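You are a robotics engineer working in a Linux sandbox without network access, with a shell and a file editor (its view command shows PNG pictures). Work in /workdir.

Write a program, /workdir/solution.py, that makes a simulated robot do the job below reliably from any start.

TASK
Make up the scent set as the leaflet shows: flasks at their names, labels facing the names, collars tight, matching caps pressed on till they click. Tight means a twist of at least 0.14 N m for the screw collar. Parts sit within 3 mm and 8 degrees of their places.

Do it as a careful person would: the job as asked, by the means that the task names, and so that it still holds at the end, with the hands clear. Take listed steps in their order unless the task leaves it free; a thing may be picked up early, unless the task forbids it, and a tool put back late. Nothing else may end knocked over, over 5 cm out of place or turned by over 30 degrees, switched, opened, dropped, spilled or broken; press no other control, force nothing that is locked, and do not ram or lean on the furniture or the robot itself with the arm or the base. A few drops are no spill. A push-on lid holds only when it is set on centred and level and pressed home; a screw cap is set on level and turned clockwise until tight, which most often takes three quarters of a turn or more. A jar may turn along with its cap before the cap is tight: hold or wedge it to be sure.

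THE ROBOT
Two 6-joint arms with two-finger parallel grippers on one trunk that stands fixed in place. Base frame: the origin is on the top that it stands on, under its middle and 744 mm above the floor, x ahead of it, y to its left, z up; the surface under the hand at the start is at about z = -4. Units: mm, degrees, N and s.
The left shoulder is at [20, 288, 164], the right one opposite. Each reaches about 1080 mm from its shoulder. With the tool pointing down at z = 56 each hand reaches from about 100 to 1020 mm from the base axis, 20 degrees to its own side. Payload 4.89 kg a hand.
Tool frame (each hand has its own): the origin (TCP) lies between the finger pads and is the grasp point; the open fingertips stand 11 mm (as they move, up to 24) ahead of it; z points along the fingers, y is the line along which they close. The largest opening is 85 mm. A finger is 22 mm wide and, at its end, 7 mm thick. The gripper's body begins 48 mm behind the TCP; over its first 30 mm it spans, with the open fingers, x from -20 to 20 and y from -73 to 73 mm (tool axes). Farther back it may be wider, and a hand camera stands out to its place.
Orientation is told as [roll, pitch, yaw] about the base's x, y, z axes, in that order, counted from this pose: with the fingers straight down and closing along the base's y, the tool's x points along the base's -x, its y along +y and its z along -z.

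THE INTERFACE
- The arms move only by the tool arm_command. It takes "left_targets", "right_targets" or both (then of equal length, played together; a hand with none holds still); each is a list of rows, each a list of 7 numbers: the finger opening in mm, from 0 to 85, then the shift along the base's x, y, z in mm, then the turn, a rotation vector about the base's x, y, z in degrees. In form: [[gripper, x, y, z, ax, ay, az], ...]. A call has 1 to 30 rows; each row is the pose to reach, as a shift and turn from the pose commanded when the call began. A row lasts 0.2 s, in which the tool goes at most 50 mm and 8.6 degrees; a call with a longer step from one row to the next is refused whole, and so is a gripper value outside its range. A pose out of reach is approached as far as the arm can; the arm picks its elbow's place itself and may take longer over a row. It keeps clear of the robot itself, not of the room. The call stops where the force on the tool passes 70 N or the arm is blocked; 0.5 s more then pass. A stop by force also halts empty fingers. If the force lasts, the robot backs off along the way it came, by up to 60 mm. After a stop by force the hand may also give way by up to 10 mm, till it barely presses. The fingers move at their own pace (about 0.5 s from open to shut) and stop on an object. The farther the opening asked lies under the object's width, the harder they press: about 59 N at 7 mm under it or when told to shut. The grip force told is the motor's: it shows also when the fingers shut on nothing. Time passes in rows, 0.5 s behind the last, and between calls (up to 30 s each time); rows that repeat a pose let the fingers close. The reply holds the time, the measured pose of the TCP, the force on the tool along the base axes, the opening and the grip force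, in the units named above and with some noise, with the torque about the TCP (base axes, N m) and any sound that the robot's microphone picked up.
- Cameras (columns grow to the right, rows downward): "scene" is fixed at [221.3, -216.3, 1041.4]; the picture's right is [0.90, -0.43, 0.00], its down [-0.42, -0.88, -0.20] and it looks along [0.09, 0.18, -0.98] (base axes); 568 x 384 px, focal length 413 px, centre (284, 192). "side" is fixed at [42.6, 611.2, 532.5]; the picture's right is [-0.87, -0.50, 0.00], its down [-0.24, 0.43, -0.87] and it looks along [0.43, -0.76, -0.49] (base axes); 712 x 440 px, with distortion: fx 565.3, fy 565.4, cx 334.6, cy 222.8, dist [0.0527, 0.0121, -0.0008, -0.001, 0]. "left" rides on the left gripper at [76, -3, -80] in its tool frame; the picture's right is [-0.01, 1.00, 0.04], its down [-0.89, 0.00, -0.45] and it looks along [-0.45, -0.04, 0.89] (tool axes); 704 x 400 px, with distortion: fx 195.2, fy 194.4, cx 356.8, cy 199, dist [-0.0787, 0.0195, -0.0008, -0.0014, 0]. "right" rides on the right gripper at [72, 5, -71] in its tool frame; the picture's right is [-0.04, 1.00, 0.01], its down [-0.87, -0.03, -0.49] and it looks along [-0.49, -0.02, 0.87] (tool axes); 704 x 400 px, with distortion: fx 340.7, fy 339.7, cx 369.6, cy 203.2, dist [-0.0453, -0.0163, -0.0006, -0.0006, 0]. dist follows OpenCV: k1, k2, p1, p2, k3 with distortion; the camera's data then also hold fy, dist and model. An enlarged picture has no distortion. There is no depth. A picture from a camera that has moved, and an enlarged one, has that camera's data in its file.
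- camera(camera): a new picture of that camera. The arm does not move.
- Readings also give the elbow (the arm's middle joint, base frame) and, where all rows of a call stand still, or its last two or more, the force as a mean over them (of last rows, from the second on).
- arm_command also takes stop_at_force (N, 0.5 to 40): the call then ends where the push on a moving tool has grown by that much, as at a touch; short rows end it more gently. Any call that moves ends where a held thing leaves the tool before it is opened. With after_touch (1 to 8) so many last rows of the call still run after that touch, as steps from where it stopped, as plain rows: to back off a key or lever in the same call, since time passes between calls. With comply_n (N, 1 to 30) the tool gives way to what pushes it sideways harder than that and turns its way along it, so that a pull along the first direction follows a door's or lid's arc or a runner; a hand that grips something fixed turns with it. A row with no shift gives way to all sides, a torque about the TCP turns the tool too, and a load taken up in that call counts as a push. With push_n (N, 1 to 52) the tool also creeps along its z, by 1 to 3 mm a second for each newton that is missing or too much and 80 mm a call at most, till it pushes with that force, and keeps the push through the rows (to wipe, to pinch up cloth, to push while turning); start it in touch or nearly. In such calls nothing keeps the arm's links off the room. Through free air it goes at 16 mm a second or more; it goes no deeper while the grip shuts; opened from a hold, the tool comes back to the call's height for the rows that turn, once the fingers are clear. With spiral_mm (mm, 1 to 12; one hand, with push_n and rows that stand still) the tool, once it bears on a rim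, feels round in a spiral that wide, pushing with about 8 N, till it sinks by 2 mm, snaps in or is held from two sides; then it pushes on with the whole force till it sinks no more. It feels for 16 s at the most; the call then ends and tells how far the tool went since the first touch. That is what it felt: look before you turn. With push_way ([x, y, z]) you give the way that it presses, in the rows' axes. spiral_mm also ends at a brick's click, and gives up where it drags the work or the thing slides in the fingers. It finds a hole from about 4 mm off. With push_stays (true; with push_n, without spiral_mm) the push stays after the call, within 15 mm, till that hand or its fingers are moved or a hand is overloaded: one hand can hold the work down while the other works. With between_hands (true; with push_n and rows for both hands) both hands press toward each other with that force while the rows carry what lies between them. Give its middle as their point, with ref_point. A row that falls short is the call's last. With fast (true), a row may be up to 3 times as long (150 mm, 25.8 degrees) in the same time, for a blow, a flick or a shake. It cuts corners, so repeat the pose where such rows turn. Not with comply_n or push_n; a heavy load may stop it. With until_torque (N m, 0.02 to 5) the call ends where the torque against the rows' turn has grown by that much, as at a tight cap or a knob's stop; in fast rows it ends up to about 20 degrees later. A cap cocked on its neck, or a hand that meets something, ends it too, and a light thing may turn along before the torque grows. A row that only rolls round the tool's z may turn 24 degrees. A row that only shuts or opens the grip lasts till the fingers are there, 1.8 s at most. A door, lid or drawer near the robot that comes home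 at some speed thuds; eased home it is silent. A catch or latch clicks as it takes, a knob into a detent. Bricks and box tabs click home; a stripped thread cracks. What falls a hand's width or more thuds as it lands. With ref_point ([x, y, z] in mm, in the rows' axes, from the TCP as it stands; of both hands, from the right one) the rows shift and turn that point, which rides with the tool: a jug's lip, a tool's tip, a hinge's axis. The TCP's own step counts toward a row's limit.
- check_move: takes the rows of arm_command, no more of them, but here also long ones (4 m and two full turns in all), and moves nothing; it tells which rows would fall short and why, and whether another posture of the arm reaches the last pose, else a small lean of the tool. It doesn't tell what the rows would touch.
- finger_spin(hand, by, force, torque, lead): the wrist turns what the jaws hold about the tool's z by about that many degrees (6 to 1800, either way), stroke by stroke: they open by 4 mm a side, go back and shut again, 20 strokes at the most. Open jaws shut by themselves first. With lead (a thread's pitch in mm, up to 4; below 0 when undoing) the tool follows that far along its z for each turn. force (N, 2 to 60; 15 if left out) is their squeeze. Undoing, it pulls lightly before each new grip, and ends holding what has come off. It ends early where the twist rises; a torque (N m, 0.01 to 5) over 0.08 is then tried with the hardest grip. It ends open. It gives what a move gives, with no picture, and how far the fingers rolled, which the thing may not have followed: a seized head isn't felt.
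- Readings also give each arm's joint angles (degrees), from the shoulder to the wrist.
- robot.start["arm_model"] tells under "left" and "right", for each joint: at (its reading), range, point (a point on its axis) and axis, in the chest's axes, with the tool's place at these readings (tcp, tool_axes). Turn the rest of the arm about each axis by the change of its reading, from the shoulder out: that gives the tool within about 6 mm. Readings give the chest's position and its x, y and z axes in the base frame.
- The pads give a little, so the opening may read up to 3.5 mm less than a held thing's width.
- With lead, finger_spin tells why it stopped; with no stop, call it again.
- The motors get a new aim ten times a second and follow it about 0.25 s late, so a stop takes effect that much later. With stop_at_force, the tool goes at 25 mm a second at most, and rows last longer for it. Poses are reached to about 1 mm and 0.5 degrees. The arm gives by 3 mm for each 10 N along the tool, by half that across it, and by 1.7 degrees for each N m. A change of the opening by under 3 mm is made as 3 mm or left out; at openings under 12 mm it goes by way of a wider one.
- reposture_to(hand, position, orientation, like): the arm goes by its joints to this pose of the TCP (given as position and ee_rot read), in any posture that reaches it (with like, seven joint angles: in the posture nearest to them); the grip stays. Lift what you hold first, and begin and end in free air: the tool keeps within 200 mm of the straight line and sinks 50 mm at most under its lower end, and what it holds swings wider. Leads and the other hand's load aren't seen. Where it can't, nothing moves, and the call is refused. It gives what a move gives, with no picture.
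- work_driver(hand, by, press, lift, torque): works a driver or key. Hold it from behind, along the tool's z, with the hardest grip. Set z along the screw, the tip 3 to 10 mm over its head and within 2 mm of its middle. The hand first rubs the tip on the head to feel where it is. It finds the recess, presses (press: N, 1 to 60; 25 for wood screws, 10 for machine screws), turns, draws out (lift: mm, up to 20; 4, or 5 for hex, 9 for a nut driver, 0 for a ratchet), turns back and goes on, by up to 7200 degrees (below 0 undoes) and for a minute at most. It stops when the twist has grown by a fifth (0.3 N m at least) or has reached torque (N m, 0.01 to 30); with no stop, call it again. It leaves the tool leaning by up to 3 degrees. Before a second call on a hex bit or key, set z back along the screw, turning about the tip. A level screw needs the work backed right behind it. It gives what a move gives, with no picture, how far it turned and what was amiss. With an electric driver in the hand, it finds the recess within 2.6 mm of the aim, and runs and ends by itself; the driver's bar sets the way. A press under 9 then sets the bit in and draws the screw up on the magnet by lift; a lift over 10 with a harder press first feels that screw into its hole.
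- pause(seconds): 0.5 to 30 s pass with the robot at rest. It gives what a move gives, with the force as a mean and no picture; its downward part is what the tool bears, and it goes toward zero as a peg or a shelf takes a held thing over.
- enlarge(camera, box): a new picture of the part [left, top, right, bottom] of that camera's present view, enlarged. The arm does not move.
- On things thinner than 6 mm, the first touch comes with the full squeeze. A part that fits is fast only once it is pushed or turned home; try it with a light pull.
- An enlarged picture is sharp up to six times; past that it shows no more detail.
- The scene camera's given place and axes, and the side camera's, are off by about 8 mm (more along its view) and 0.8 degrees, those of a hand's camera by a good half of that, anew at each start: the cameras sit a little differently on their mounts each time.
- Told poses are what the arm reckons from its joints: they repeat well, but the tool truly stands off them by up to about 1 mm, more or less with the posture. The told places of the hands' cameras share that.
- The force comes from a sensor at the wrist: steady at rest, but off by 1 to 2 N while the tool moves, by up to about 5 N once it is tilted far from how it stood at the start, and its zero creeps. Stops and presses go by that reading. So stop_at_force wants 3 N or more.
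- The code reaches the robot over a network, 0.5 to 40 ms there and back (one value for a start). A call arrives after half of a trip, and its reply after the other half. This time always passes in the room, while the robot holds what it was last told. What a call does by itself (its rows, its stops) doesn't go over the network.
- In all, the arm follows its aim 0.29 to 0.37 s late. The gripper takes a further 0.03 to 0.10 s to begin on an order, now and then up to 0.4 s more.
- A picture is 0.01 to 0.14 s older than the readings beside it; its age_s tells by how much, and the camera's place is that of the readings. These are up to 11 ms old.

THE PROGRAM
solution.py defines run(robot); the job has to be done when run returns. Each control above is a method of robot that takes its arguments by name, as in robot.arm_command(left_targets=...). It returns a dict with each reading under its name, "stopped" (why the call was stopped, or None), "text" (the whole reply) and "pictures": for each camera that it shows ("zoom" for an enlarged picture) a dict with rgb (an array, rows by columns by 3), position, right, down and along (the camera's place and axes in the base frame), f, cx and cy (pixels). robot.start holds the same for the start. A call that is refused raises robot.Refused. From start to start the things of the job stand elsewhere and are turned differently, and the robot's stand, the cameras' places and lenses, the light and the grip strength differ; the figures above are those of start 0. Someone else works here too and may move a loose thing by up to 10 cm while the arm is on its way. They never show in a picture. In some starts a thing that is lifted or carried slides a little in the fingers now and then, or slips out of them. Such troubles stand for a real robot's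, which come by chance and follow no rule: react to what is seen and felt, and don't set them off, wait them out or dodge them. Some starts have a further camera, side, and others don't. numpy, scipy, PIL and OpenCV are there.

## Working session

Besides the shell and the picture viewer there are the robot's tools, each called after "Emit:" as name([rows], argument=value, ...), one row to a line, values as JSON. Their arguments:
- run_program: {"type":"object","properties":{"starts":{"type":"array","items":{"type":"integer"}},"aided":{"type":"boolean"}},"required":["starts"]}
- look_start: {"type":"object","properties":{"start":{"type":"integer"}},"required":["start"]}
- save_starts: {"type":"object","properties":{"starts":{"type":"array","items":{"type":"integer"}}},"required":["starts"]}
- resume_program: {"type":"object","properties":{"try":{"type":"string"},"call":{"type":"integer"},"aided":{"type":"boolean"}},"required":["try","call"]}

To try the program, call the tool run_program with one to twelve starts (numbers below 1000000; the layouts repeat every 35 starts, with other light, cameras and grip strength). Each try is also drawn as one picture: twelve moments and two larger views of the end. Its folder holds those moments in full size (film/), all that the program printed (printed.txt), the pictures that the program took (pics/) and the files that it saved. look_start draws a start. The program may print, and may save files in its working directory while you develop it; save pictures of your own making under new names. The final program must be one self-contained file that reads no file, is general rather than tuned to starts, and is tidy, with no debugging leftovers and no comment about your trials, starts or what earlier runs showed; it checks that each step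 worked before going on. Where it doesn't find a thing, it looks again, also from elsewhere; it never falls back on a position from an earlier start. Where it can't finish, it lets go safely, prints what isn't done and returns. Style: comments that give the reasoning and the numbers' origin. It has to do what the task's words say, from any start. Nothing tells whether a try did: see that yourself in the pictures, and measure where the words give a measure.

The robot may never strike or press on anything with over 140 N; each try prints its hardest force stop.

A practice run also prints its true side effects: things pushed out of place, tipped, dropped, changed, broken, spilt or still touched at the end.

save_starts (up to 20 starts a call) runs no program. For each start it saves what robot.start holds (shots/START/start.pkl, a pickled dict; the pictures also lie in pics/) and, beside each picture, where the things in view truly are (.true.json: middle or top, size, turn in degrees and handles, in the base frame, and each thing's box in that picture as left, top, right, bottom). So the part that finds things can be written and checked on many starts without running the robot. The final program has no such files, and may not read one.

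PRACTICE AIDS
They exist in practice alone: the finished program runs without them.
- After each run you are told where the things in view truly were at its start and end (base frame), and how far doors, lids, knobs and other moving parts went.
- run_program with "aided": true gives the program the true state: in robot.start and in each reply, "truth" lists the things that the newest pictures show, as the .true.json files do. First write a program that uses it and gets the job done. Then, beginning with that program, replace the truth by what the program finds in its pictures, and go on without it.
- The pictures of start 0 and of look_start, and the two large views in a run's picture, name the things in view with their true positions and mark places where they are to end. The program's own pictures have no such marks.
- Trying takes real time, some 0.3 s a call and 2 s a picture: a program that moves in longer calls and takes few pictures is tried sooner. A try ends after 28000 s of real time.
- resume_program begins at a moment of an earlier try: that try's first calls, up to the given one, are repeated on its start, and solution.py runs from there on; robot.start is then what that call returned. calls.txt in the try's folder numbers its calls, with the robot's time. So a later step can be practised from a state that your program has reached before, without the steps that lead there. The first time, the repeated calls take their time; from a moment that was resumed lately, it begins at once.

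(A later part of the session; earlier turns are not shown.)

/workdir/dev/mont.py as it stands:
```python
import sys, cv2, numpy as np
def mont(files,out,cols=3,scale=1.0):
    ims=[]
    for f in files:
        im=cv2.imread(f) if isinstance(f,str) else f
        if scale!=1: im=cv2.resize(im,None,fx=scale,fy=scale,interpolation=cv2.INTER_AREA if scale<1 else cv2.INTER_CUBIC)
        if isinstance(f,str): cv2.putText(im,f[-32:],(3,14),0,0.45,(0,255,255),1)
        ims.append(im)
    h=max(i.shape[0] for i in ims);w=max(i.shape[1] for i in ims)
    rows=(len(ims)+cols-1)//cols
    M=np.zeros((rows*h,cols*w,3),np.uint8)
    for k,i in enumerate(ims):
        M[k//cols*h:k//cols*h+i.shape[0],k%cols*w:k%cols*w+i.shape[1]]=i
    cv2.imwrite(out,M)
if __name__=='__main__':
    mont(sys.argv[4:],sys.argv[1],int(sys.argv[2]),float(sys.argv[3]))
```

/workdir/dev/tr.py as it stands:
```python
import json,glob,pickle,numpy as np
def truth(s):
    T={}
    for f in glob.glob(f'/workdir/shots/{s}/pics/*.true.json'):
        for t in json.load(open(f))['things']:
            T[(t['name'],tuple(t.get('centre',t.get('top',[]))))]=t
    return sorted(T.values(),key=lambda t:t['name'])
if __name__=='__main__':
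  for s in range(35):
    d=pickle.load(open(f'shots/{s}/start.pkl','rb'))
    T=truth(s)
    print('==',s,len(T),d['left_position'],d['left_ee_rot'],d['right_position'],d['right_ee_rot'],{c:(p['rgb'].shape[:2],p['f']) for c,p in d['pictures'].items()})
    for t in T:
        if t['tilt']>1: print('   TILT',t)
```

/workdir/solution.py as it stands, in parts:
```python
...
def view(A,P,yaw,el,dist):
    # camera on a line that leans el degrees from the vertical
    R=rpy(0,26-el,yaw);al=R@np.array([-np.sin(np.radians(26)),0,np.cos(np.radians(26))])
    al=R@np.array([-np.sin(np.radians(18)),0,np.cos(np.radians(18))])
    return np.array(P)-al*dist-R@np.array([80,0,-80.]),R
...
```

View /workdir/dev/m1.png

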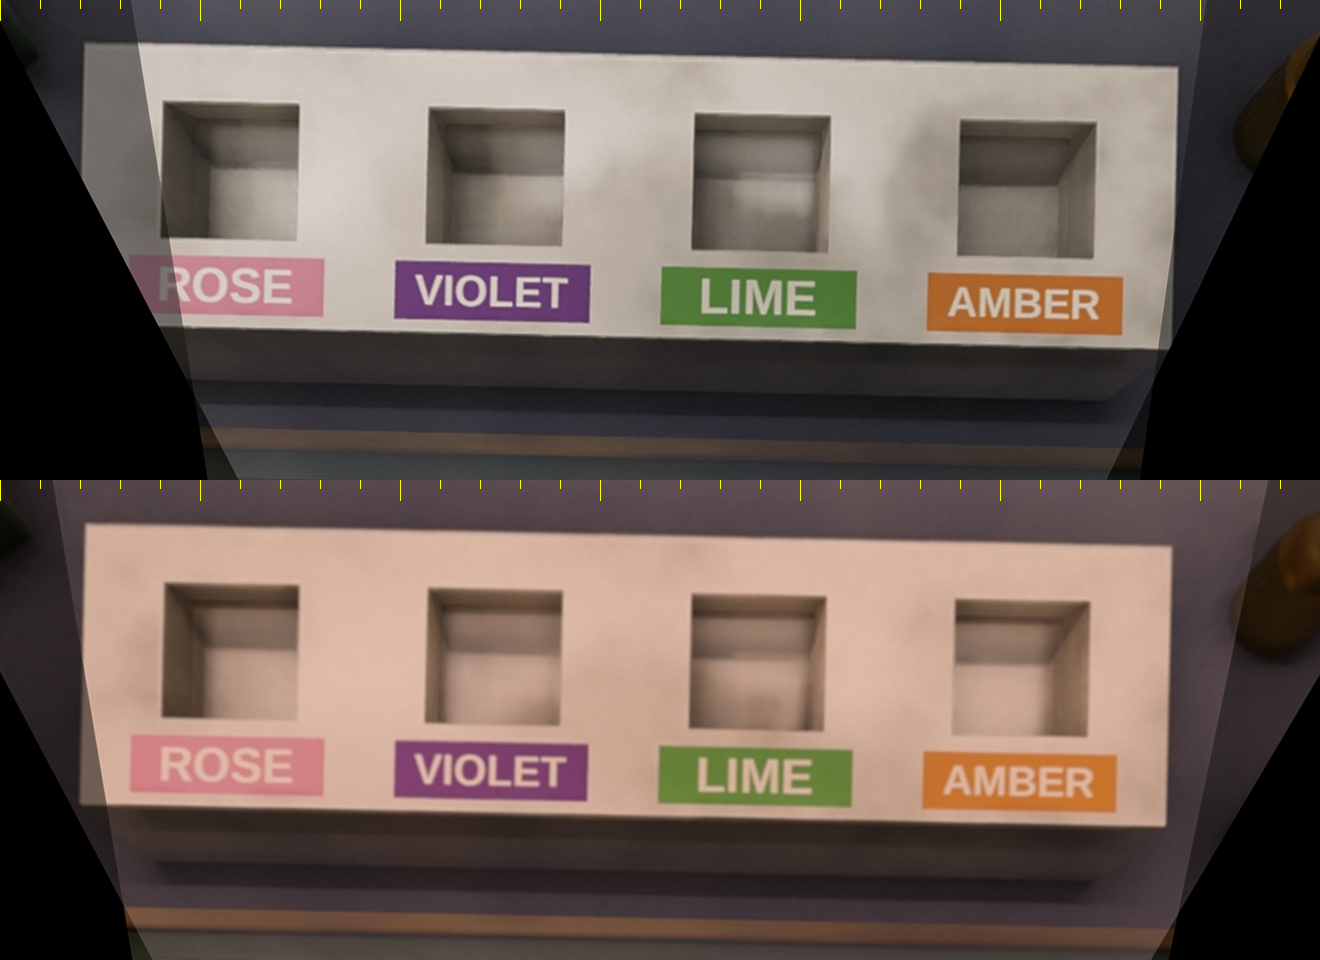

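```bash
cd /workdir; df -h . | tail -1; mkdir -p src; cat > src/a_head.py <<'E'
"""Make up the scent set: flasks into the tray, then pumps, collars and caps.

Units are mm, degrees and N. A pose is a 4 x 4 matrix in the base frame.
"""
import itertools

import cv2
import numpy as np
from scipy import ndimage
from scipy.optimize import least_squares
from scipy.spatial import ConvexHull
from scipy.spatial.transform import Rotation


class Failed(Exception):
    """A step did not work; the message says what was seen or felt."""


# ---------------------------------------------------------------- geometry

UP = np.array([0.0, 0.0, 1.0])
TOOL_DOWN = np.diag([-1.0, 1.0, -1.0])  # the tool's axes at roll, pitch, yaw = 0


def turn(vector):
    return Rotation.from_rotvec(np.array(vector, float), degrees=True).as_matrix()


def turn_vector(axes):
    return Rotation.from_matrix(axes).as_rotvec(degrees=True)


def pose(position=(0, 0, 0), axes=np.eye(3)):
    matrix = np.eye(4)
    matrix[:3, :3] = axes
    matrix[:3, 3] = position
    return matrix


def shifted(frame, shift):
    return pose(frame[:3, 3] + shift, frame[:3, :3])


def inverse(frame):
    return np.linalg.inv(frame)


def apply(frame, points):
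    return np.asarray(points, float) @ frame[:3, :3].T + frame[:3, 3]


def length(vector):
    return np.linalg.norm(vector, axis=-1)


def unit(vector):
    return vector / np.maximum(length(vector), 1e-9)[..., None]


def level(heading):
    """The level unit vector with this heading."""
    return turn(UP * heading)[:, 0]


def heading_of(vector):
    return np.degrees(np.arctan2(vector[1], vector[0]))


def wrap(angle, period=360):
    return (angle + period / 2) % period - period / 2


def swing(start, end):
    """The rotation vector of the shortest turn between two unit vectors."""
    normal = np.cross(start, end)
    return unit(normal) * np.degrees(np.arctan2(length(normal), start @ end))


def tool_axes(yaw, lean=(0, 0, 0)):
    """Fingers down, turned by yaw, then leant by a level rotation vector."""
    return turn(lean) @ turn(UP * yaw) @ TOOL_DOWN


def yaw_and_lean(frame):
    lean = swing(-UP, frame[:3, 2])
    return heading_of(-turn(lean).T @ frame[:3, 0]), lean


def box_corners(x, y, z):
    return np.array(list(itertools.product(x, y, z)), float)


E
cat > src/c_arm.py <<'E'
# ---------------------------------------------------------------- arms

ROW_MM, ROW_DEG, ROWS = 42.0, 7.5, 30  # a little inside the interface's limits
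WRIST_RANGE = 165.0                    # joint 6 ends at 175 degrees


class Arm:
    """One arm with its gripper and its camera."""

    def __init__(self, robot, side):
        self.robot, self.side = robot, side
        self.mirror = 1 if side == "left" else -1
        self.foot = np.array(robot.start["arm_model"][side]["point"][0], float)
        self.read(robot.start)
        self.opening = min(self.width, 85.0)
        self.lens = robot.start["pictures"][side]
        self.mount = inverse(self.tool) @ camera_pose(self.lens)
        self.camera_error = np.eye(4)
        self.white = np.ones(3)

    def read(self, reply):
        def value(name):
            return np.array(reply[f"{self.side}_{name}"], float)

        axes = Rotation.from_euler("xyz", value("ee_rot"), degrees=True).as_matrix()
        self.tool = pose(value("position"), axes @ TOOL_DOWN)
        self.force, self.torque = value("force"), value("ft_torque")
        self.width = float(value("gripper_width"))
        self.joints = value("joint angles")
        return reply

    @property
    def position(self):
        return self.tool[:3, 3].copy()

    def command(self, rows, **options):
        rows = np.asarray(rows, float).tolist()
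        return self.read(self.robot.arm_command(**{f"{self.side}_targets": rows}, **options))

    def grip(self, opening):
        self.opening = float(np.clip(opening, 0, 85))
        return self.command([[self.opening, 0, 0, 0, 0, 0, 0]] * 3)

    def middle_yaw(self, tool):
        """The tool's yaw that has joint 6 in the middle of its range at this pose.

        From the arm model: the wrist's centre lies 242 mm behind the TCP and 133 mm
        beside the arm's plane, and joint 6 reads zero when the tool's x lies in that plane.
        """
        wrist = (apply(tool, [0, 0, -242]) - self.foot)[:2]
        aside = np.degrees(np.arcsin(min(133 / length(wrist), 1)))
        across = level(heading_of(wrist) + self.mirror * aside + 90)
        z = tool[:3, 2]
        x = unit(np.cross(across, z))
        return yaw_and_lean(pose(axes=np.column_stack([x, np.cross(z, x), z])))[0]

    def wrist_angle(self, tool):
        return wrap(yaw_and_lean(tool)[0] - self.middle_yaw(tool))

    def leg(self, start, end):
        """Poses along a straight line, turning the way round that joint 6 allows."""
        yaws = [self.middle_yaw(tool) + self.wrist_angle(tool) for tool in (start, end)]
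        leans = [yaw_and_lean(tool)[1] for tool in (start, end)]
        sweep = abs(yaws[1] - yaws[0]) + length(leans[1] - leans[0])
        count = int(max(length(end[:3, 3] - start[:3, 3]) / ROW_MM, sweep / ROW_DEG)) + 2
        steps = zip(np.linspace(start[:3, 3], end[:3, 3], count),
                    np.linspace(*yaws, count), np.linspace(*leans, count))
        return [pose(place, tool_axes(yaw, lean)) for place, yaw, lean in steps][1:]

    def rows_through(self, stations):
        """Rows from the measured pose, so that stops and presses leave no error behind."""
        legs = zip([self.tool, *stations], stations)
        return [step for start, end in legs for step in self.leg(start, end)]

    def as_rows(self, steps, start):
        return [[self.opening, *(step[:3, 3] - start[:3, 3]),
                 *turn_vector(step[:3, :3] @ start[:3, :3].T)] for step in steps]

    def can_reach(self, *stations):
        if any(abs(self.wrist_angle(tool)) > WRIST_RANGE for tool in stations):
            return False
        steps = self.rows_through(stations)
        picks = np.unique(np.linspace(0, len(steps) - 1, ROWS).round().astype(int))
        rows = np.array(self.as_rows([steps[i] for i in picks], self.tool)).tolist()
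        reply = self.robot.check_move(**{f"{self.side}_targets": rows})
        return f"{self.side} hand would fall short" not in reply

    def move(self, *stations):
        steps, start = self.rows_through(stations), self.tool
        while steps:
            part, steps = steps[:ROWS], steps[ROWS:]
            reply = self.command(self.as_rows(part, start))
            if reply["stopped"]:
                raise Failed(f"the {self.side} arm stopped: {reply['stopped']}")
            start = part[-1]
        if length(self.position - start[:3, 3]) > 15:
            raise Failed(f"the {self.side} arm fell short")

    def route(self, target, height):
        """Stations: up to this height, across, and down to the target."""
        up, over = (shifted(tool, UP * max(height - tool[2, 3], 0)) for tool in (self.tool, target))
        return up, over, target

    def picture(self, points=None):
        """An enlarged, undistorted picture of these points, or of the whole view."""
        size = np.array(self.lens["rgb"].shape[1::-1])
        low, high = np.zeros(2), size
        if points is not None:
            seen = apply(inverse(self.tool @ self.mount @ self.camera_error), points)
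            slope = seen[:, :2] / np.maximum(seen[:, 2:], 10)
            pixels = slope * self.lens["f"] + [self.lens["cx"], self.lens["cy"]]
            middle = np.clip((pixels.min(0) + pixels.max(0)) / 2, size / 12, size * 11 / 12)
            half = np.maximum(np.ptp(pixels, axis=0) / 2, size / 12)  # sharp up to six times
            low, high = np.maximum(middle - half, 0), np.minimum(middle + half, size)
        reply = self.robot.enlarge(camera=self.side, box=[int(v) for v in (*low, *high)])
        return View(reply["pictures"]["zoom"], self)

    def viewpoint(self, point, heading, slant, distance, ahead=25):
        """The tool's pose from which the camera sees a point.

        The line of sight has this heading, leans by slant from the vertical and by ahead
        from the tool's z (the camera's own axis leans by 20 to 30 degrees).
        """
        axes = tool_axes(heading, level(heading - 90) * (slant - ahead))
        sight = axes @ turn([0, -ahead, 0])[:, 2]
        return pose(point - sight * distance - axes @ self.mount[:3, 3], axes)


E
cat > src/b_view.py <<'E'
# ---------------------------------------------------------------- pictures

def camera_pose(picture):
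    axes = np.column_stack([picture["right"], picture["down"], picture["along"]])
    return pose(picture["position"], Rotation.from_matrix(axes).as_matrix())


class View:
    def __init__(self, picture, arm):
        self.rgb = picture["rgb"]


E
cat > dev/hooks.py <<'E'

# ======== development hooks
import pickle, time, traceback
LOG=open('log.txt','w')
def print(*a):
    LOG.write(' '.join(str(x) for x in a)+'\n');LOG.flush()
np.set_printoptions(suppress=True,precision=2,linewidth=200)
NV=[0];TAG=[''];TRUTH=[None]
_vi=View.__init__
def _view_init(self,picture,arm):
    _vi(self,picture,arm);self.n=NV[0];NV[0]+=1
    pickle.dump(dict(pic={k:v for k,v in picture.items() if k!='rgb'},tag=TAG[0],truth=TRUTH[0],arm={k:getattr(arm,k) for k in('side','tool','width','camera_error','white','mount','joints')}),open('v%03d.pkl'%self.n,'wb'))
View.__init__=_view_init
_rd=Arm.read
def _read(self,r):
    if 'truth' in r: TRUTH[0]=r['truth']
    self.reply=r
    return _rd(self,r)
Arm.read=_read
def extra(r):
    return {k:v for k,v in r.items() if not k.startswith(('left_','right_','chest','left joints','right joints')) and k not in('text','pictures','truth') and v is not None}
def show(a,t=''):
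    print(t,a.side,a.position,a.reply[a.side+'_ee_rot'],'w',a.width,'ff',a.reply[a.side+'_finger_force'],'F',a.force,'T',a.torque,extra(a.reply))
E
cat > dev/e3.py <<'E'
def run(robot):
    L=Arm(robot,'left');Rr=Arm(robot,'right');T=robot.start['truth']
    park=lambda a:pose([380,a.mirror*560,230],tool_axes(0))
    for a in sorted((L,Rr),key=lambda a:-a.mirror*a.position[1]):
        p=a.position;a.move(pose([400,p[1],max(p[2],230)],tool_axes(0)),park(a))
    lime=[t for t in T if t['name']=='lime flask'][0];h=lime['yaw']+56-1.3
    tray=pose(np.array(lime['centre'])+turn(UP*h)@[-62,-197,-9],turn(UP*h))
    def go(a,tgt,tag,pts=None):
        r=a.route(tgt,150)
        if not a.can_reach(*r): print('cannot',tag);return
        a.move(*r);TAG[0]=tag;a.picture(pts);print(tag,a.position,a.joints,a.wrist_angle(a.tool))
    for a in (Rr,L):
        for y in (400,200,0):
            go(a,a.viewpoint(np.array([310,a.mirror*y,0]),0,0,320,15),f'wide{y}')
        for i,(v,hd,sl,d,ah) in enumerate([(0,0,5,300,25),(-70,0,45,230,15),(70,0,25,200,25),(0,85,40,270,15),(30,110,10,220,25),(-30,-70,35,220,15),(0,-120,25,300,20)]):
            go(a,a.viewpoint(apply(tray,[-10,v,0]),hd,sl,d,ah),f'cal{i}',apply(tray,box_corners([-42,42],[-142,142],[0])))
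        for t in T:
            n=t['name']
            if (a is L)!=(n.endswith('flask') or n=='spray pump'):continue
            if np.random.default_rng(int(abs(sum(t['centre'])))).random()>.4 and t['tilt']<2:continue
            P=np.array(t['centre']);k=0
            for hd in (-45,45,-135,135,180,-90,90):
                tg=a.viewpoint(P,hd,35,230,28)
                if tg[0,3]<500 and k<2 and a.can_reach(*a.route(tg,150)):
                    k+=1;go(a,tg,(n,P),P+box_corners([-25,25],[-25,25],[-t['size'][2]/2,t['size'][2]/2]))
        a.move(*a.route(pose([380,a.position[1],200],tool_axes(0)),150),park(a))
E
cat src/a_head.py src/b_view.py src/c_arm.py dev/hooks.py dev/e3.py > solution.py
```

```text
/dev/vda        252G  1.6G   80G   2% /
```

Emit:
run_program(starts=[0], aided=true)

```text
start 0: the program ran to its end; ended at 101 s after 98 calls; force stops 0; side effects: none; picture: runs/005_start0/film.png
truly, at the start (base frame, mm): rose flask middle [338.0, 209.0, 41.0], turned -140.0 degrees; spray pump middle [454.0, 157.0, 51.0], turned -91.0 degrees; violet flask middle [276.0, 59.0, 41.0], turned -111.0 degrees; spray pump middle [453.0, 108.0, 51.0], turned -129.0 degrees; lime flask middle [357.0, 57.0, 41.0], turned -56.0 degrees; spray pump middle [452.0, 59.0, 51.0], turned -113.0 degrees; amber flask middle [184.0, 140.0, 30.0], turned 101.0 degrees; spray pump middle [451.0, 11.0, 51.0], turned -91.0 degrees; screw collar middle [263.0, -321.0, 17.0], turned -91.0 degrees; pink flask cap middle [438.0, -334.0, 21.0], turned 105.0 degrees; screw collar middle [261.0, -385.0, 17.0], turned -91.0 degrees; purple flask cap middle [410.0, -386.0, 21.0], turned -123.0 degrees; screw collar middle [331.0, -323.0, 17.0], turned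 -91.0 degrees; green flask cap middle [351.0, -427.0, 21.0], turned -45.0 degrees; screw collar middle [423.0, -474.0, 17.0], turned -22.0 degrees; orange flask cap middle [474.0, -202.0, 21.0], turned 150.0 degrees
truly, at the end (base frame, mm): rose flask middle [338.0, 209.0, 41.0], turned -140.0 degrees; spray pump middle [454.0, 157.0, 51.0], turned -91.0 degrees; violet flask middle [276.0, 59.0, 41.0], turned -111.0 degrees; spray pump middle [453.0, 108.0, 51.0], turned -129.0 degrees; lime flask middle [357.0, 57.0, 41.0], turned -56.0 degrees; spray pump middle [452.0, 59.0, 51.0], turned -113.0 degrees; amber flask middle [184.0, 140.0, 30.0], turned 101.0 degrees; spray pump middle [451.0, 11.0, 51.0], turned -91.0 degrees; screw collar middle [263.0, -321.0, 17.0], turned -91.0 degrees; pink flask cap middle [438.0, -334.0, 21.0], turned 105.0 degrees; screw collar middle [261.0, -385.0, 17.0], turned -91.0 degrees; purple flask cap middle [410.0, -386.0, 21.0], turned -123.0 degrees; screw collar middle [331.0, -323.0, 17.0], turned -91.0 degrees; green flask cap middle [351.0, -427.0, 21.0], turned -45.0 degrees; screw collar middle [423.0, -474.0, 17.0], turned -22.0 degrees; orange flask cap middle [474.0, -202.0, 21.0], turned 150.0 degrees
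```

```bash
cd /workdir; cat $(ls -d runs/* | tail -1)/log.txt | tr -s ' '| cut -c1-160
```

```text
wide400 [ 363. -404. 231.5] [-18.7 -19.3 0. 120.4 86.8 95.1 -18.2] 17.98866639666042
wide200 [ 363.3 -203.9 231.2] [ 12.2 -10.3 0. 113.9 89.2 86.9 12.1] -12.13570886768997
wide0 [363.1 -3.5 230.8] [34.7 8.3 0. 96.2 91.9 81.4 33.9] -34.03658712956823
cal0 [ 299.4 -142.2 237.5] [ 22.3 -10.1 0. 112.7 84.1 82.3 20.9] -21.09515134635285
cal1 [ 217.3 -212.9 170.5] [ 40.7 -44.9 0. 153.4 132. 109.1 36.7] -36.851944903020296
cal2 [271.8 -71.7 140.6] [ 39.7 -6.7 0. 127.9 121.1 90.3 39.8] -39.98763805395308
cal3 [ 277.1 -214.2 204.7] [ -8.4 -44.6 0. 140.3 93.9 65.3 -94.1] 93.77965929233392
cal4 [279.9 -93. 159.6] [ 44.7 -4.6 0. 122.4 111.6 103.5 -64.4] 64.16980398840843
cal5 [ 265.2 -140. 169.9] [ 44.2 -10.4 0. 126.2 107.6 108.4 115.5] -115.74694017518644
cal6 [300.5 -96.2 238.6] [ 35.4 -10.5 0. 114.4 99.3 92.2 155.1] -155.28288420840735
('screw collar', array([ 331., -323., 17.])) [ 293.6 -290.6 143. ] [ 4.4 -34.8 0. 145.3 114.9 95.5 49.4] -49.576243706841296
('screw collar', array([ 331., -323., 17.])) [ 299. -360.6 143.2] [-27.1 -46.2 0. 147.7 103.5 83.4 -72. ] 71.6776617828668
('screw collar', array([ 423., -474., 17.])) [ 384.6 -442.1 142.7] [-26.4 -24.2 0. 141.6 123.9 92.3 18.7] -18.945888157109437
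('screw collar', array([ 423., -474., 17.])) [ 391.2 -511.9 142.4] [-43.9 -19.9 0. 137.4 117.3 83. -89.1] 88.93979257159913
wide400 [363.4 404. 222.5] [-18.6 -19.1 0. 121.6 88.5 95.2 -18. ] -17.819749094674734
wide200 [363.1 203.5 222. ] [ 12.2 -9.8 0. 114.8 90.5 86.9 11.7] 11.775137569288205
wide0 [363.4 3.5 222.7] [34.6 8.4 0. 97.3 93.4 81.3 33.9] 33.97204751683884
cal0 [ 298.4 -134. 228.4] [47.8 20.2 0. 82. 88.3 75.3 45.8] 45.91247306239612
cannot cal1
cal2 [275.2 -64.7 133. ] [ 51.4 10.8 0. 111.1 122. 89.9 51.5] 51.57679388469589
cal3 [ 269.9 -207.2 197.6] [ 64.4 38.2 0. 58.3 74.5 102.5 151.7] 151.76559946956837
cal4 [272.9 -95.9 151.2] [ 51.5 7.9 0. 117.1 139.4 85.1 162.3] 162.38955006084348
cannot cal5
cannot cal6
('spray pump', array([454., 157., 51.])) [424.1 192.1 168.6] [ 11.5 -9.1 0. 127.2 123.9 86. -33.3] -33.19682381245718
('spray pump', array([454., 157., 51.])) [418.7 128. 168.5] [ 26. -0.6 0. 118.5 119.9 96.7 70.9] 70.96623546432008
('spray pump', array([453., 108., 51.])) [422.9 143.3 168.7] [ 18.4 -5. 0. 123.9 125.2 86.7 -26.3] -26.202331399996552
('spray pump', array([453., 108., 51.])) [417.9 77.4 168.9] [ 31.5 4.1 0. 113.5 119.2 96.8 76.3] 76.41919740907571
('spray pump', array([451., 11., 51.])) [421.1 46.2 168.7] [ 30.2 4.1 0. 114.9 125.6 88.3 -14.8] -14.672362456744423
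('spray pump', array([451., 11., 51.])) [415.3 -18.4 168.3] [ 40.3 13.4 0. 102.3 116.5 96.9 85.3] 85.43322298627942
```

```bash
cd /workdir; cat > src/b_view.py <<'E'
# ---------------------------------------------------------------- shapes

def ring(radius, z, corners=32):
    angles = np.arange(corners) * 2 * np.pi / corners
    return np.column_stack([radius * np.cos(angles), radius * np.sin(angles), [z] * corners])


def rectangle(x, y, z):
    return np.array([(x[0], y[0], z), (x[1], y[0], z), (x[1], y[1], z), (x[0], y[1], z)], float)


def lathed(*profile):
    """The points of a convex solid of revolution, from (radius, z) pairs."""
    return np.vstack([ring(radius, z) for radius, z in profile])


def hidden_by(faces, points, eye):
    """Which points a convex solid, given by its faces' equations, hides from the eye."""
    start = points @ faces[:, :3].T + faces[:, 3]
    rate = (eye - points) @ faces[:, :3].T + 1e-9
    crossing = -start / rate
    enter = np.where(rate < 0, crossing, 0).max(1)
    leave = np.where(rate > 0, crossing, 1).min(1)
    return np.maximum(enter, 0) < leave


class Shape:
    """Convex pieces, and flat loops (anticlockwise from outside) that are drawn on them."""

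    def __init__(self, pieces, loops=(), scale=1.0, spacing=1.5):
        self.pieces = [np.array(piece, float) * scale for piece in pieces]
        self.points = np.vstack(self.pieces)
        self.faces, edges = [], []
        for piece in self.pieces:
            hull = ConvexHull(piece)
            self.faces.append(np.unique(hull.equations.round(4), axis=0))
            normals = hull.equations[:, :3]
            for face, corner in np.ndindex(hull.neighbors.shape):
                other = hull.neighbors[face, corner]
                if face < other and normals[face] @ normals[other] < 0.999:
                    ends = piece[np.delete(hull.simplices[face], corner)]
                    edges.append((*ends, normals[face], normals[other]))
        for loop in loops:
            normal = unit(np.cross(loop[1] - loop[0], loop[2] - loop[1]))
            edges += [(a * scale, b * scale, normal, normal)
                      for a, b in zip(loop, np.roll(loop, -1, axis=0))]
        samples = []
        for a, b, left, right in edges:
            count = max(round(length(b - a) / spacing), 1)
            samples += [(a + (b - a) * (i + 0.5) / count, unit(b - a), left, right)
                        for i in range(count)]
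        self.samples = np.array(samples)

    def hides(self, points, eye, margin=0.0):
        return np.any([hidden_by(faces - [0, 0, 0, margin], points, eye)
                       for faces in self.faces], axis=0)

    def outline(self, eye):
        """Points and tangents of the silhouette, creases and loops that the eye sees."""
        points, tangents, left, right = self.samples.transpose(1, 0, 2)
        sight = unit(eye - points)
        facing = [(normal * sight).sum(1) for normal in (left, right)]
        bend = (left * right).sum(1)
        drawn = ((bend < 0.5) | (bend > 0.999)) & (np.minimum(*facing) > 0.15)
        keep = np.flatnonzero((facing[0] * facing[1] < 0) | drawn)
        keep = keep[~self.hides(points[keep], eye, margin=-0.1)]
        return points[keep], tangents[keep]


def tip_ahead(opening):
    """How far the fingertips stand ahead of the TCP: they swing out from 11 to 24 mm."""
    return np.interp(opening, [0, 27, 40, 60, 85], [24.3, 23.0, 21.6, 18.2, 11.0])


def finger_pieces(opening):
    """Pads, finger backs and knuckles of both fingers, in the tool's frame."""
    inner, tip = opening / 2, tip_ahead(opening)
    pad = box_corners([-11, 11], [inner, inner + 7], [tip - 38, tip])
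    back = np.vstack([box_corners([-9, 9], [inner, inner + 8], [tip - 2]),
                      box_corners([-9, 9], [inner, inner + 15], [tip - 36])])
    knuckle = np.vstack([box_corners([-14, 14], [inner, inner + 31], [tip - 56, tip - 40]),
                         box_corners([-20, 20], [0, 38 + inner * 0.8], [-75, -50])])
    return [piece * [1, side, 1] for piece in (pad, back, knuckle) for side in (1, -1)]


# ---------------------------------------------------------------- pictures

def camera_pose(picture):
    axes = np.column_stack([picture["right"], picture["down"], picture["along"]])
    return pose(picture["position"], Rotation.from_matrix(axes).as_matrix())


class View:
    """An undistorted picture from a hand's camera."""

    def __init__(self, picture, arm):
        self.arm, self.told = arm, camera_pose(picture)
        self.tool = self.told @ inverse(arm.mount)
        self.fingers = Shape(finger_pieces(arm.width), spacing=100)
        self.f, self.centre = picture["f"], np.array([picture["cx"], picture["cy"]]) - 0.5
        self.rgb = cv2.GaussianBlur(picture["rgb"].astype(np.float32), (0, 0), 0.8)
        self.size = np.array(self.rgb.shape[1::-1])

    @property
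    def camera(self):
        return self.told @ self.arm.camera_error

    @property
    def eye(self):
        return self.camera[:3, 3]

    def project(self, points):
        seen = apply(inverse(self.camera), points)
        return seen[..., :2] / np.maximum(seen[..., 2:], 1) * self.f + self.centre

    def pixels_per_mm(self, points):
        return self.f / np.maximum((points - self.eye) @ self.camera[:3, 2], 1)

    def on_plane(self, pixel, point, normal=UP):
        ray = self.camera[:3, :3] @ [*((pixel - self.centre) / self.f), 1]
        return self.eye + ray * ((point - self.eye) @ normal) / (ray @ normal)

    def sees(self, points):
        pixels = self.project(points)
        inside = ((pixels > 3) & (pixels < self.size - 4)).all(1)
        to_tool = inverse(self.tool)
        return inside & ~self.fingers.hides(apply(to_tool, points), apply(to_tool, self.eye), 0.7)

    def sample(self, image, pixels):
        maps = np.array(pixels, np.float32).reshape(len(pixels), -1, 2)
        values = cv2.remap(image, maps, None, cv2.INTER_LINEAR, borderMode=cv2.BORDER_REPLICATE)
        return values.reshape(pixels.shape[:-1] + image.shape[2:])

    def colours_at(self, points):
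        return self.sample(self.rgb, self.project(points)) / self.arm.white

    def silhouette(self, shape, frame, zoom=1.0, corner=(0, 0), size=None):
        mask = np.zeros((self.size if size is None else size)[::-1], np.uint8)
        for piece in shape.pieces:
            pixels = (self.project(apply(frame, piece)) + 0.5) * zoom - 0.5 - corner
            hull = cv2.convexHull(np.round(np.clip(pixels, -9999, 9999) * 16).astype(np.int32))
            cv2.fillConvexPoly(mask, hull, 1, shift=4)
        return mask

    def edges(self, shape, frame, reach):
        """Look across the shape's outline, by reach to each side, for steps in colour."""
        local, tangents = shape.outline(apply(inverse(frame), self.eye))
        seen = self.sees(apply(frame, local))
        local, tangents = local[seen], tangents[seen]
        if len(local) < 8:
            return None
        points = apply(frame, local)
        pixels, density = self.project(points), self.pixels_per_mm(points)
        along = unit(self.project(apply(frame, local + 0.1 * tangents)) - pixels)
        across = along[:, ::-1] * [1, -1]
        half = int(reach * density.max()) + 3
        offsets = np.arange(-half - 1, half + 2)
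        line = pixels[:, None] + offsets[:, None] * across[:, None]
        colours = np.mean([self.sample(self.rgb, line + (side * density[:, None] * along)[:, None])
                           for side in (-0.5, 0, 0.5)], axis=0)
        # The plain step places an edge without bias; as a share of the brightness, it
        # rates edges in shade and in light alike.
        change = colours[:, 2:] - colours[:, :-2]
        step = length(change)
        contrast = length(change / (colours[:, 1:-1] + 20))[:, 1:-1]
        before, at, after = step[:, :-2], step[:, 1:-1], step[:, 2:]
        peaks = (at >= before) & (at > after) & (contrast > 0.035)
        place = offsets[2:-2] + (before - after) / np.minimum(2 * (before - 2 * at + after), -1e-6)
        away = place / (reach * density[:, None] + 1)
        worth = np.where(peaks, np.sqrt(contrast) * np.exp(-np.minimum(away ** 2, 50)), 0)
        best = np.arange(len(local)), worth.argmax(1)
        strength = np.where(peaks[best], np.minimum(contrast[best] / 0.12, 1), 0)
        found = pixels + across * np.where(peaks[best], place[best], 0)[:, None]
        return Edges(self, local, found, across / density[:, None], strength)


class Edges:
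    """Where one view shows the edges that belong to points of a shape."""

    def __init__(self, view, points, pixels, mm_across, strength):
        self.view, self.points, self.pixels = view, points, pixels
        self.mm_across, self.strength = mm_across, strength

    def misses(self, frame):
        pixels = self.view.project(apply(frame, self.points))
        return ((pixels - self.pixels) * self.mm_across).sum(1)


def varied(frame, change, about=np.eye(3)):
    """The frame after a shift, a turn and a growth (percent), along the axes 'about'."""
    axes = turn(about @ change[3:6]) @ frame[:3, :3] * (1 + change[6] / 100)
    return pose(frame[:3, 3] + about @ change[:3], axes)


def fit(views, shape, frame, spread, reaches=(3, 2, 1.2, 0.7, 0.5), about=np.eye(3)):
    """Move the shape till its outline lies on the views' edges.

    spread tells how far the first guess may be off in each entry of varied(); 0 is fixed.
    Gives the frame and the share of the outline that has an edge under it.
    """
    basis = np.diag(np.array(spread, float))[:, np.flatnonzero(spread)]
    state = np.zeros(basis.shape[1])

    def at(state):
        return varied(frame, basis @ state, about)

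    for reach in reaches:
        found = [edges for view in views if (edges := view.edges(shape, at(state), reach))]
        if not found:
            return frame, 0.0

        def misses(state):
            moved = at(state)
            return np.concatenate([edges.misses(moved) for edges in found])

        strength = np.concatenate([edges.strength for edges in found])
        state = solve(misses, state, strength, reach / 3)
    return at(state), float(np.mean(strength * (np.abs(misses(state)) < reaches[-1] * 0.8)))


def solve(misses, state, strength, tolerance):
    """Gauss-Newton with Cauchy weights; the state has a unit prior about zero."""
    for _ in range(4):
        miss = misses(state)
        slopes = np.column_stack([(misses(state + step) - miss) * 100
                                  for step in np.eye(len(state)) / 100])
        weighted = slopes.T * strength / (1 + (miss / tolerance) ** 2)
        state = state - np.linalg.solve(weighted @ slopes + 0.2 * np.eye(len(state)),
                                        weighted @ miss + 0.2 * state)
    return state


def slide(view, shape, frames, evidence, reach, normal=UP, grain=1.0):
    """Slide each frame in a plane to where its silhouette best covers the evidence.

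    evidence is a picture from 0 to 1. Gives (score, frame) pairs, best first; the score is
    the mean evidence inside the silhouette less that in a band round it.
    """
    middle = shape.points.mean(0)
    zoom = 1 / (grain * view.pixels_per_mm(apply(frames[0], middle)))
    small = cv2.resize(evidence.astype(np.float32), None, fx=zoom, fy=zoom,
                       interpolation=cv2.INTER_AREA)
    play, results = int(reach / grain), []
    for frame in frames:
        pixels = np.clip(view.project(apply(frame, shape.points)), -view.size, 2 * view.size)
        corner = (pixels.min(0) * zoom).astype(int) - 6
        size = (pixels.max(0) * zoom).astype(int) + 7 - corner
        inside = view.silhouette(shape, frame, zoom, corner, size).astype(np.float32)
        band = cv2.dilate(inside, np.ones((9, 9))) - inside
        pattern = inside / max(inside.sum(), 1) - 0.7 * band / max(band.sum(), 1)
        window = cv2.warpAffine(small, np.column_stack([np.eye(2), play - corner]),
                                tuple(size + 2 * play))
        _, score, _, best = cv2.minMaxLoc(cv2.matchTemplate(window, pattern, cv2.TM_CCORR))
        old = apply(frame, middle)
        new = view.on_plane(view.project(old) + (np.array(best) - play) / zoom, old, normal)
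        results.append((score, shifted(frame, new - old)))
    return sorted(results, key=lambda result: -result[0])


E
cat > dev/off.py <<'E'
"""offline loader: exec the source, rebuild views from a run"""
import glob,pickle,sys,os,types,numpy as np,cv2
sys.path.insert(0,'/workdir/dev')
from mont import mont
from tr import truth
for f in sorted(glob.glob('/workdir/src/*.py')): exec(compile(open(f).read(),f,'exec'),globals())
np.set_printoptions(suppress=True,precision=2,linewidth=200)
def rundir(n): return sorted(glob.glob('/workdir/runs/*'))[n] if n<0 else glob.glob('/workdir/runs/%03d_*'%n)[0]
def load(n,want=lambda d:True,share=False):
    D=rundir(n);Z=sorted(glob.glob(D+'/pics/*_zoom.png'),key=lambda f:int(os.path.basename(f).split('_')[0]));out=[];arms={}
    for i,f in enumerate(sorted(glob.glob(D+'/v???.pkl'))):
        d=pickle.load(open(f,'rb'));d['n']=i
        if not want(d):continue
        d['pic']['rgb']=cv2.imread(f[:-3]+'png' if os.path.exists(f[:-3]+'png') else Z[i])[...,::-1]
        a=Arm.__new__(Arm);a.__dict__.update(d['arm']);a.mirror=1 if a.side=='left' else -1;a.foot=np.array([60,420.*a.mirror,0])
        v=View(d['pic'],a);v.tag=d['tag'];v.truth=d['truth'];v.n=i;v.raw=d['pic']['rgb'];v.d=d
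        if share:v.arm=arms.setdefault(a.side,a)
        out.append(v)
    return out
def draw(v,shape=None,frame=None,crop=None,txt='',im=None):
    im=(v.raw[...,::-1] if im is None else im).copy()
    if shape is not None:
        p,_=shape.outline(apply(inverse(frame),v.eye));P=apply(frame,p);u=v.project(P[v.sees(P)]) if len(P) else np.zeros((0,2))
        if crop:
            a=v.project(apply(frame,shape.points));c=(a.min(0)+a.max(0))/2;k=crop/(np.ptp(a,axis=0).max()*1.25)
            im=cv2.warpAffine(im,np.array([[k,0,crop/2-c[0]*k],[0,k,crop/2-c[1]*k]]),(crop,crop),flags=cv2.INTER_CUBIC);u=(u-c)*k+crop/2
        for x in u:cv2.circle(im,tuple((x*16).round().astype(int).tolist()),10,(255,255,0),-1,cv2.LINE_AA,4)
    im=im[::-1,::-1].copy();cv2.putText(im,str(txt),(2,12),0,.42,(0,255,255),1)
    return im
E
cat > dev/c2.py <<'E'
from off import *
PK=[(1.5-i)*66.3 for i in range(4)]
def tray_shape(q,pockets=True):
    x0,x1,hl,t0,t1,tw,pw=q
    return Shape([box_corners([x0,x1],[-hl,hl],[-0.01,0])],[rectangle([t0,t1],[y-tw,y+tw],0) for y in PK]+([rectangle([-pw,pw],[y-pw,y+pw],0) for y in PK] if pockets else []),spacing=4)
q=[-39,31.8,136.5,-35.7,-21.3,24.3,17]
V=load(5,lambda d:str(d['tag']).startswith(('cal','wide')),True)
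for side in('right','left'):
    W=[v for v in V if v.arm.side==side];arm=W[0].arm;S=tray_shape(q)
    w=[v for v in W if v.tag=='wide0'][0]
    ev=lambda v:np.clip(v.rgb.max(2)/np.percentile(v.rgb.max(2),97),0,1)
    r=slide(w,S,[pose([290,-50,30],turn(UP*a)) for a in range(-12,13,3)],ev(w),250,grain=2);print([round(x[0],2) for x in r],r[0][1][:3,3])
    T=r[0][1];F=[]
    for v in W:
        if v.tag[:3]!='cal':continue
        s,f=slide(v,S,[T],ev(v),24,grain=2)[0]
        f,sup=fit([v],S,f,[5,5,10,1,1,3,0],(8,5,3,2,1,.7));print(v.tag,round(s,2),f[:3,3],round(sup,2));F.append(v.edges(S,f,.7))
    for ff in(0,3):
        sp=np.array([5,5,10,.5,.5,.5,30,30,30,.5,.5,10,5,ff,ff,ff]);f0=[e.view.f for e in F];c0=[e.view.centre for e in F]
        def mis(x):
            x=x*sp;arm.camera_error=pose(x[:3],turn(x[3:6]));fr=varied(T,x[6:13])
            for e,f,c in zip(F,f0,c0):e.view.f=f*(1+x[13]/100);e.view.centre=c+x[14:16]
            return np.concatenate([e.misses(fr) for e in F])
        st=np.concatenate([e.strength for e in F]);x=np.zeros(16)
        for tol in(20,2,.3):x=solve(mis,x,st,tol)
        m=mis(x);fr=varied(T,(x*sp)[6:13]);print(side,x*sp,np.median(abs(m)).round(3),fr[:3,3],[np.median(abs(e.misses(fr))).round(2).item() for e in F])
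        if ff==0:
            pickle.dump((arm.camera_error,fr),open(f'/workdir/dev/cal0_{side}.pkl','wb'))
            # per-feature offsets
            P=np.vstack([e.points for e in F]);Q=np.vstack([[apply(inverse(fr),e.view.on_plane(u,fr[:3,3],fr[:3,2])) for u in e.pixels] for e in F]);d=Q-P
            for n,x0 in (('x0',q[0]),('x1',q[1]),('t0',q[3]),('t1',q[4]),('p-',-q[6]),('p+',q[6])):
                k=(abs(P[:,0]-x0)<.01)&(st>.5);print(n,np.median(Q[k,0]).round(2),end='; ')
            for n,ys in(('hl',[q[2]]),('-hl',[-q[2]]),('tw',np.add(PK,q[5])),('-tw',np.add(PK,-q[5])),('pw',np.add(PK,q[6])),('-pw',np.add(PK,-q[6]))):
                print(n,np.array([np.median(d[(abs(P[:,1]-y)<.01)&(st>.5),1]) for y in ys]),end='; ')
            print()
        for e,f,c in zip(F,f0,c0):e.view.f=f;e.view.centre=c
mont([draw(v) for v in V if v.tag[:4]=='wide'],'/workdir/dev/m1.png',3,.8)
E
cd dev; time python3 c2.py
```

```text
[0.59, 0.58, 0.53, 0.51, 0.45, 0.44, 0.42, 0.41, 0.4] [ 298.25 -138.35   30.  ]
cal0 0.63 [ 298.25 -139.55   15.61] 0.98
cal1 0.5 [ 302.06 -148.18   31.47] 0.7
cal2 0.57 [ 302.7  -138.32   18.48] 0.99
cal3 0.36 [299.73 -98.98  25.87] 0.48
cal4 0.47 [ 295.6  -108.73   15.72] 0.52
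cal5 0.17 [ 296.04 -173.64   25.62] 0.55
cal6 0.58 [ 289.5  -143.48   31.25] 0.66
right [ -1.26  -1.07 -16.57  -0.05   0.79  -0.4   -3.29   2.22   1.55  -0.03   0.3    1.8    0.17   0.     0.     0.  ] 0.163 [ 294.95 -136.13   31.55] [0.06, 0.14, 0.06, 0.39, 0.32, 0.24, 0.3]
x0 -39.06; x1 31.8; t0 -35.69; t1 -21.34; p- -16.77; p+ 17.18; hl [0.07]; -hl [-0.04]; tw [ 0.06 -0.13 -0.15 -4.66]; -tw [ -0.01   0.01   0.04 -12.49]; pw [-0.1  -0.06 -0.13 -0.08]; -pw [21.12 -0.02  0.06  0.18]; 
right [ -0.92  -1.04 -16.58  -0.     0.78  -0.36  -3.33   2.24   1.75  -0.02   0.29   1.75   0.14  -0.03   0.63  -0.54] 0.161 [ 294.92 -136.11   31.75] [0.07, 0.15, 0.06, 0.36, 0.29, 0.27, 0.32]
[0.59, 0.58, 0.5, 0.49, 0.44, 0.44, 0.4, 0.4, 0.37] [ 295.59 -138.12   30.  ]
cal0 0.6 [ 297.49 -135.15   41.17] 0.99
cal2 0.53 [ 297.75 -112.18   33.55] 0.6
cal3 0.56 [ 292.34 -141.58   40.03] 0.99
cal4 0.55 [ 293.32 -111.29   41.17] 0.54
left [  1.02 -20.07 -36.35  -1.77  -0.39   0.71  -0.35   2.99 -22.37   0.93   0.32   0.78  24.03   0.     0.     0.  ] 0.318 [ 295.23 -135.13    7.63] [0.21, 1.46, 0.19, 2.64]
x0 -39.13; x1 31.96; t0 -35.77; t1 -21.38; p- -16.94; p+ 17.21; hl [-1.01]; -hl [-0.06]; tw [0.87 0.28 0.38 0.18]; -tw [ 1.53  0.32  0.33 -0.13]; pw [ 1.43  0.08 -0.21 -0.56]; -pw [ 1.11  0.17 -0.05 -0.45]; 
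left [ -2.39 -25.78 -44.78  -3.2   -0.46  -0.66  -0.72   2.75 -30.48   0.99   0.46   2.33  24.15   4.25  -6.97  10.55] 0.393 [ 294.87 -135.38   -0.48] [0.29, 1.68, 0.18, 1.5]
real	0m1.725s
user	0m1.690s
sys	0m0.171s
```

View /workdir/dev/m1.png

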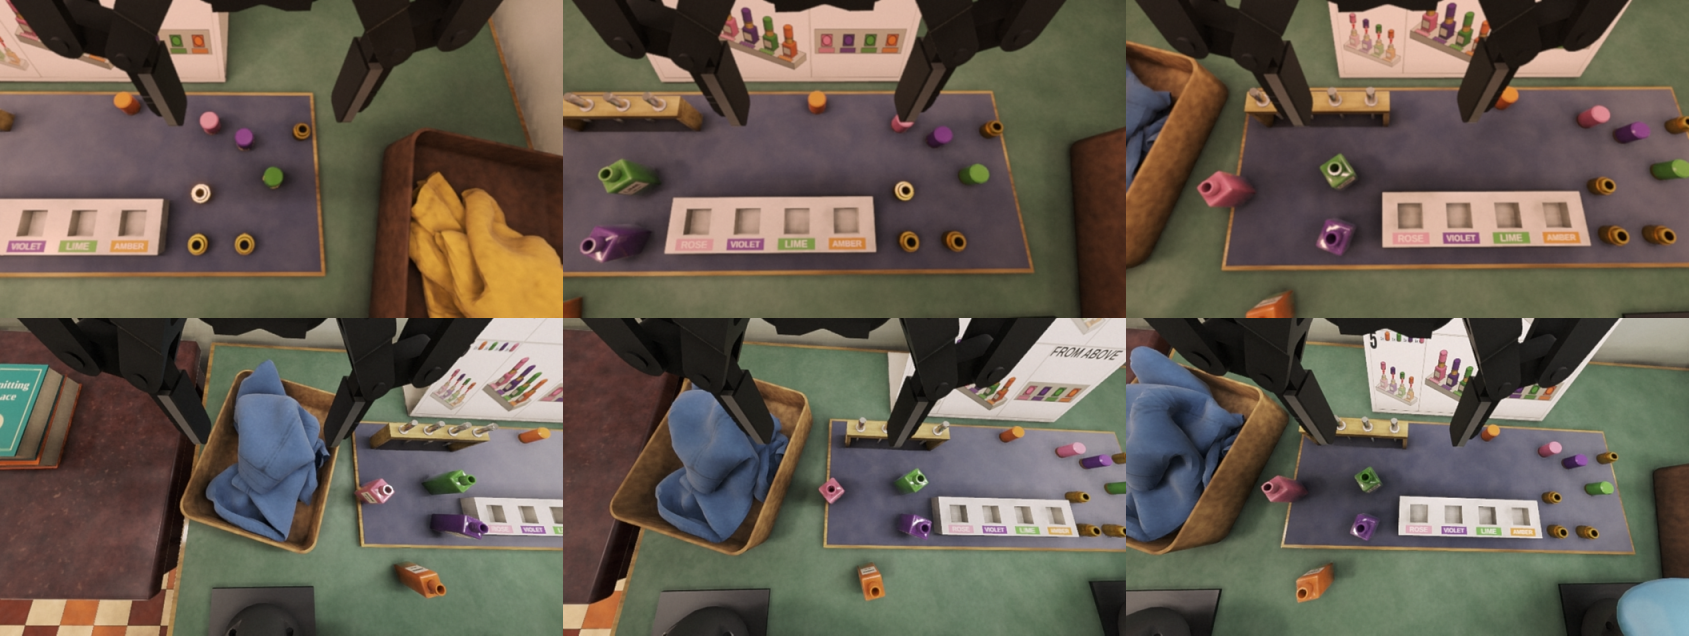

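```bash
cd /workdir; python3 - <<'E'
s=open('src/b_view.py').read()
i=s.index('def slide(')
s=s[:i]+'''def slide(view, shape, frames, evidence, reach, normal=UP, grain=1.0):
    """Slide each frame in a plane to where its silhouette best covers the evidence.

    evidence is a picture from 0 to 1. Gives (score, frame) pairs, best first; the score is
    the mean evidence inside the silhouette less that in a band round it, as far as seen.
    """
    middle = shape.points.mean(0)
    zoom = 1 / (grain * view.pixels_per_mm(apply(frames[0], middle)))
    clear = 1 - view.silhouette(view.fingers, view.tool)
    layers = [cv2.resize(np.float32(layer), None, fx=zoom, fy=zoom, interpolation=cv2.INTER_AREA)
              for layer in (evidence * clear, clear)]
    play, results = int(reach / grain), []
    for frame in frames:
        pixels = np.clip(view.project(apply(frame, shape.points)), -view.size, 2 * view.size)
        corner = (pixels.min(0) * zoom).astype(int) - 6
        size = (pixels.max(0) * zoom).astype(int) + 7 - corner
        inside = np.float32(view.silhouette(shape, frame, zoom, corner, size))
        band = cv2.dilate(inside, np.ones((9, 9))) - inside
        cut = np.column_stack([np.eye(2), play - corner])
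        windows = [cv2.warpAffine(layer, cut, tuple(size + 2 * play)) for layer in layers]
        means = []
        for area in (inside, band):
            total, seen = (cv2.matchTemplate(window, area, cv2.TM_CCORR) for window in windows)
            means.append(total / np.maximum(seen, area.sum() / 2 + 1))
        _, score, _, best = cv2.minMaxLoc(means[0] - 0.7 * means[1])
        old = apply(frame, middle)
        new = view.on_plane(view.project(old) + (np.array(best) - play) / zoom, old, normal)
        results.append((score, shifted(frame, new - old)))
    return sorted(results, key=lambda result: -result[0])


'''
open('src/b_view.py','w').write(s)
s=open('dev/c2.py').read()
s=s.replace("        f,sup=fit","        s,f=slide(v,S,[f],ev(v),10,grain=2)[0]\n        f,sup=fit").replace("mont([","#mont([")
open('dev/c2.py','w').write(s)
E
cd dev; python3 c2.py
```

```text
[0.59, 0.58, 0.53, 0.51, 0.45, 0.44, 0.41, 0.39, 0.37] [ 298.25 -138.35   30.  ]
cal0 0.62 [ 298.25 -139.54   15.61] 0.98
cal1 0.51 [ 310.3  -138.57   24.15] 0.98
cal2 0.56 [ 302.7  -138.32   18.48] 0.99
cal3 0.53 [ 298.18 -141.73   23.36] 0.66
cal4 0.6 [ 294.91 -131.17   15.71] 0.94
cal5 0.57 [ 297.16 -166.32   22.21] 0.61
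cal6 0.61 [ 287.68 -142.96   18.86] 0.98
right [ -1.51  -0.87 -16.54  -0.03   0.84  -0.37  -3.28   2.24   1.72   0.01   0.28   1.78   0.1    0.     0.     0.  ] 0.135 [ 294.97 -136.11   31.72] [0.07, 0.12, 0.06, 0.27, 0.27, 0.2, 0.16]
x0 -39.05; x1 31.72; t0 -35.68; t1 -21.31; p- -16.73; p+ 17.18; hl [0.05]; -hl [-0.01]; tw [ 0.01 -0.13 -0.16 -0.21]; -tw [-0.02 -0.02 -0.06  0.05]; pw [-0.19 -0.07 -0.04  0.01]; -pw [-0.03 -0.01  0.08  0.12]; 
right [ -1.09  -1.19 -16.38   0.03   0.84  -0.32  -3.36   2.3    1.97  -0.     0.2    1.71   0.12  -0.14   0.8   -1.29] 0.128 [ 294.89 -136.05   31.97] [0.07, 0.12, 0.06, 0.28, 0.2, 0.15, 0.16]
[0.61, 0.59, 0.59, 0.57, 0.57, 0.53, 0.49, 0.47, 0.47] [572.86   2.43  30.  ]
cal0 0.0 [536.51 -32.51  30.  ] 0.0
cal2 0.0 [517.3  -34.89  30.  ] 0.0
cal3 0.45 [547.01  -2.39  27.63] 0.3
cal4 0.52 [551.45  30.01  28.56] 0.27Traceback (most recent call last):
  File "/workdir/dev/c2.py", line 20, in <module>
    sp=np.array([5,5,10,.5,.5,.5,30,30,30,.5,.5,10,5,ff,ff,ff]);f0=[e.view.f for e in F];c0=[e.view.centre for e in F]
                                                                    ^^^^^^
AttributeError: 'NoneType' object has no attribute 'view'
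```

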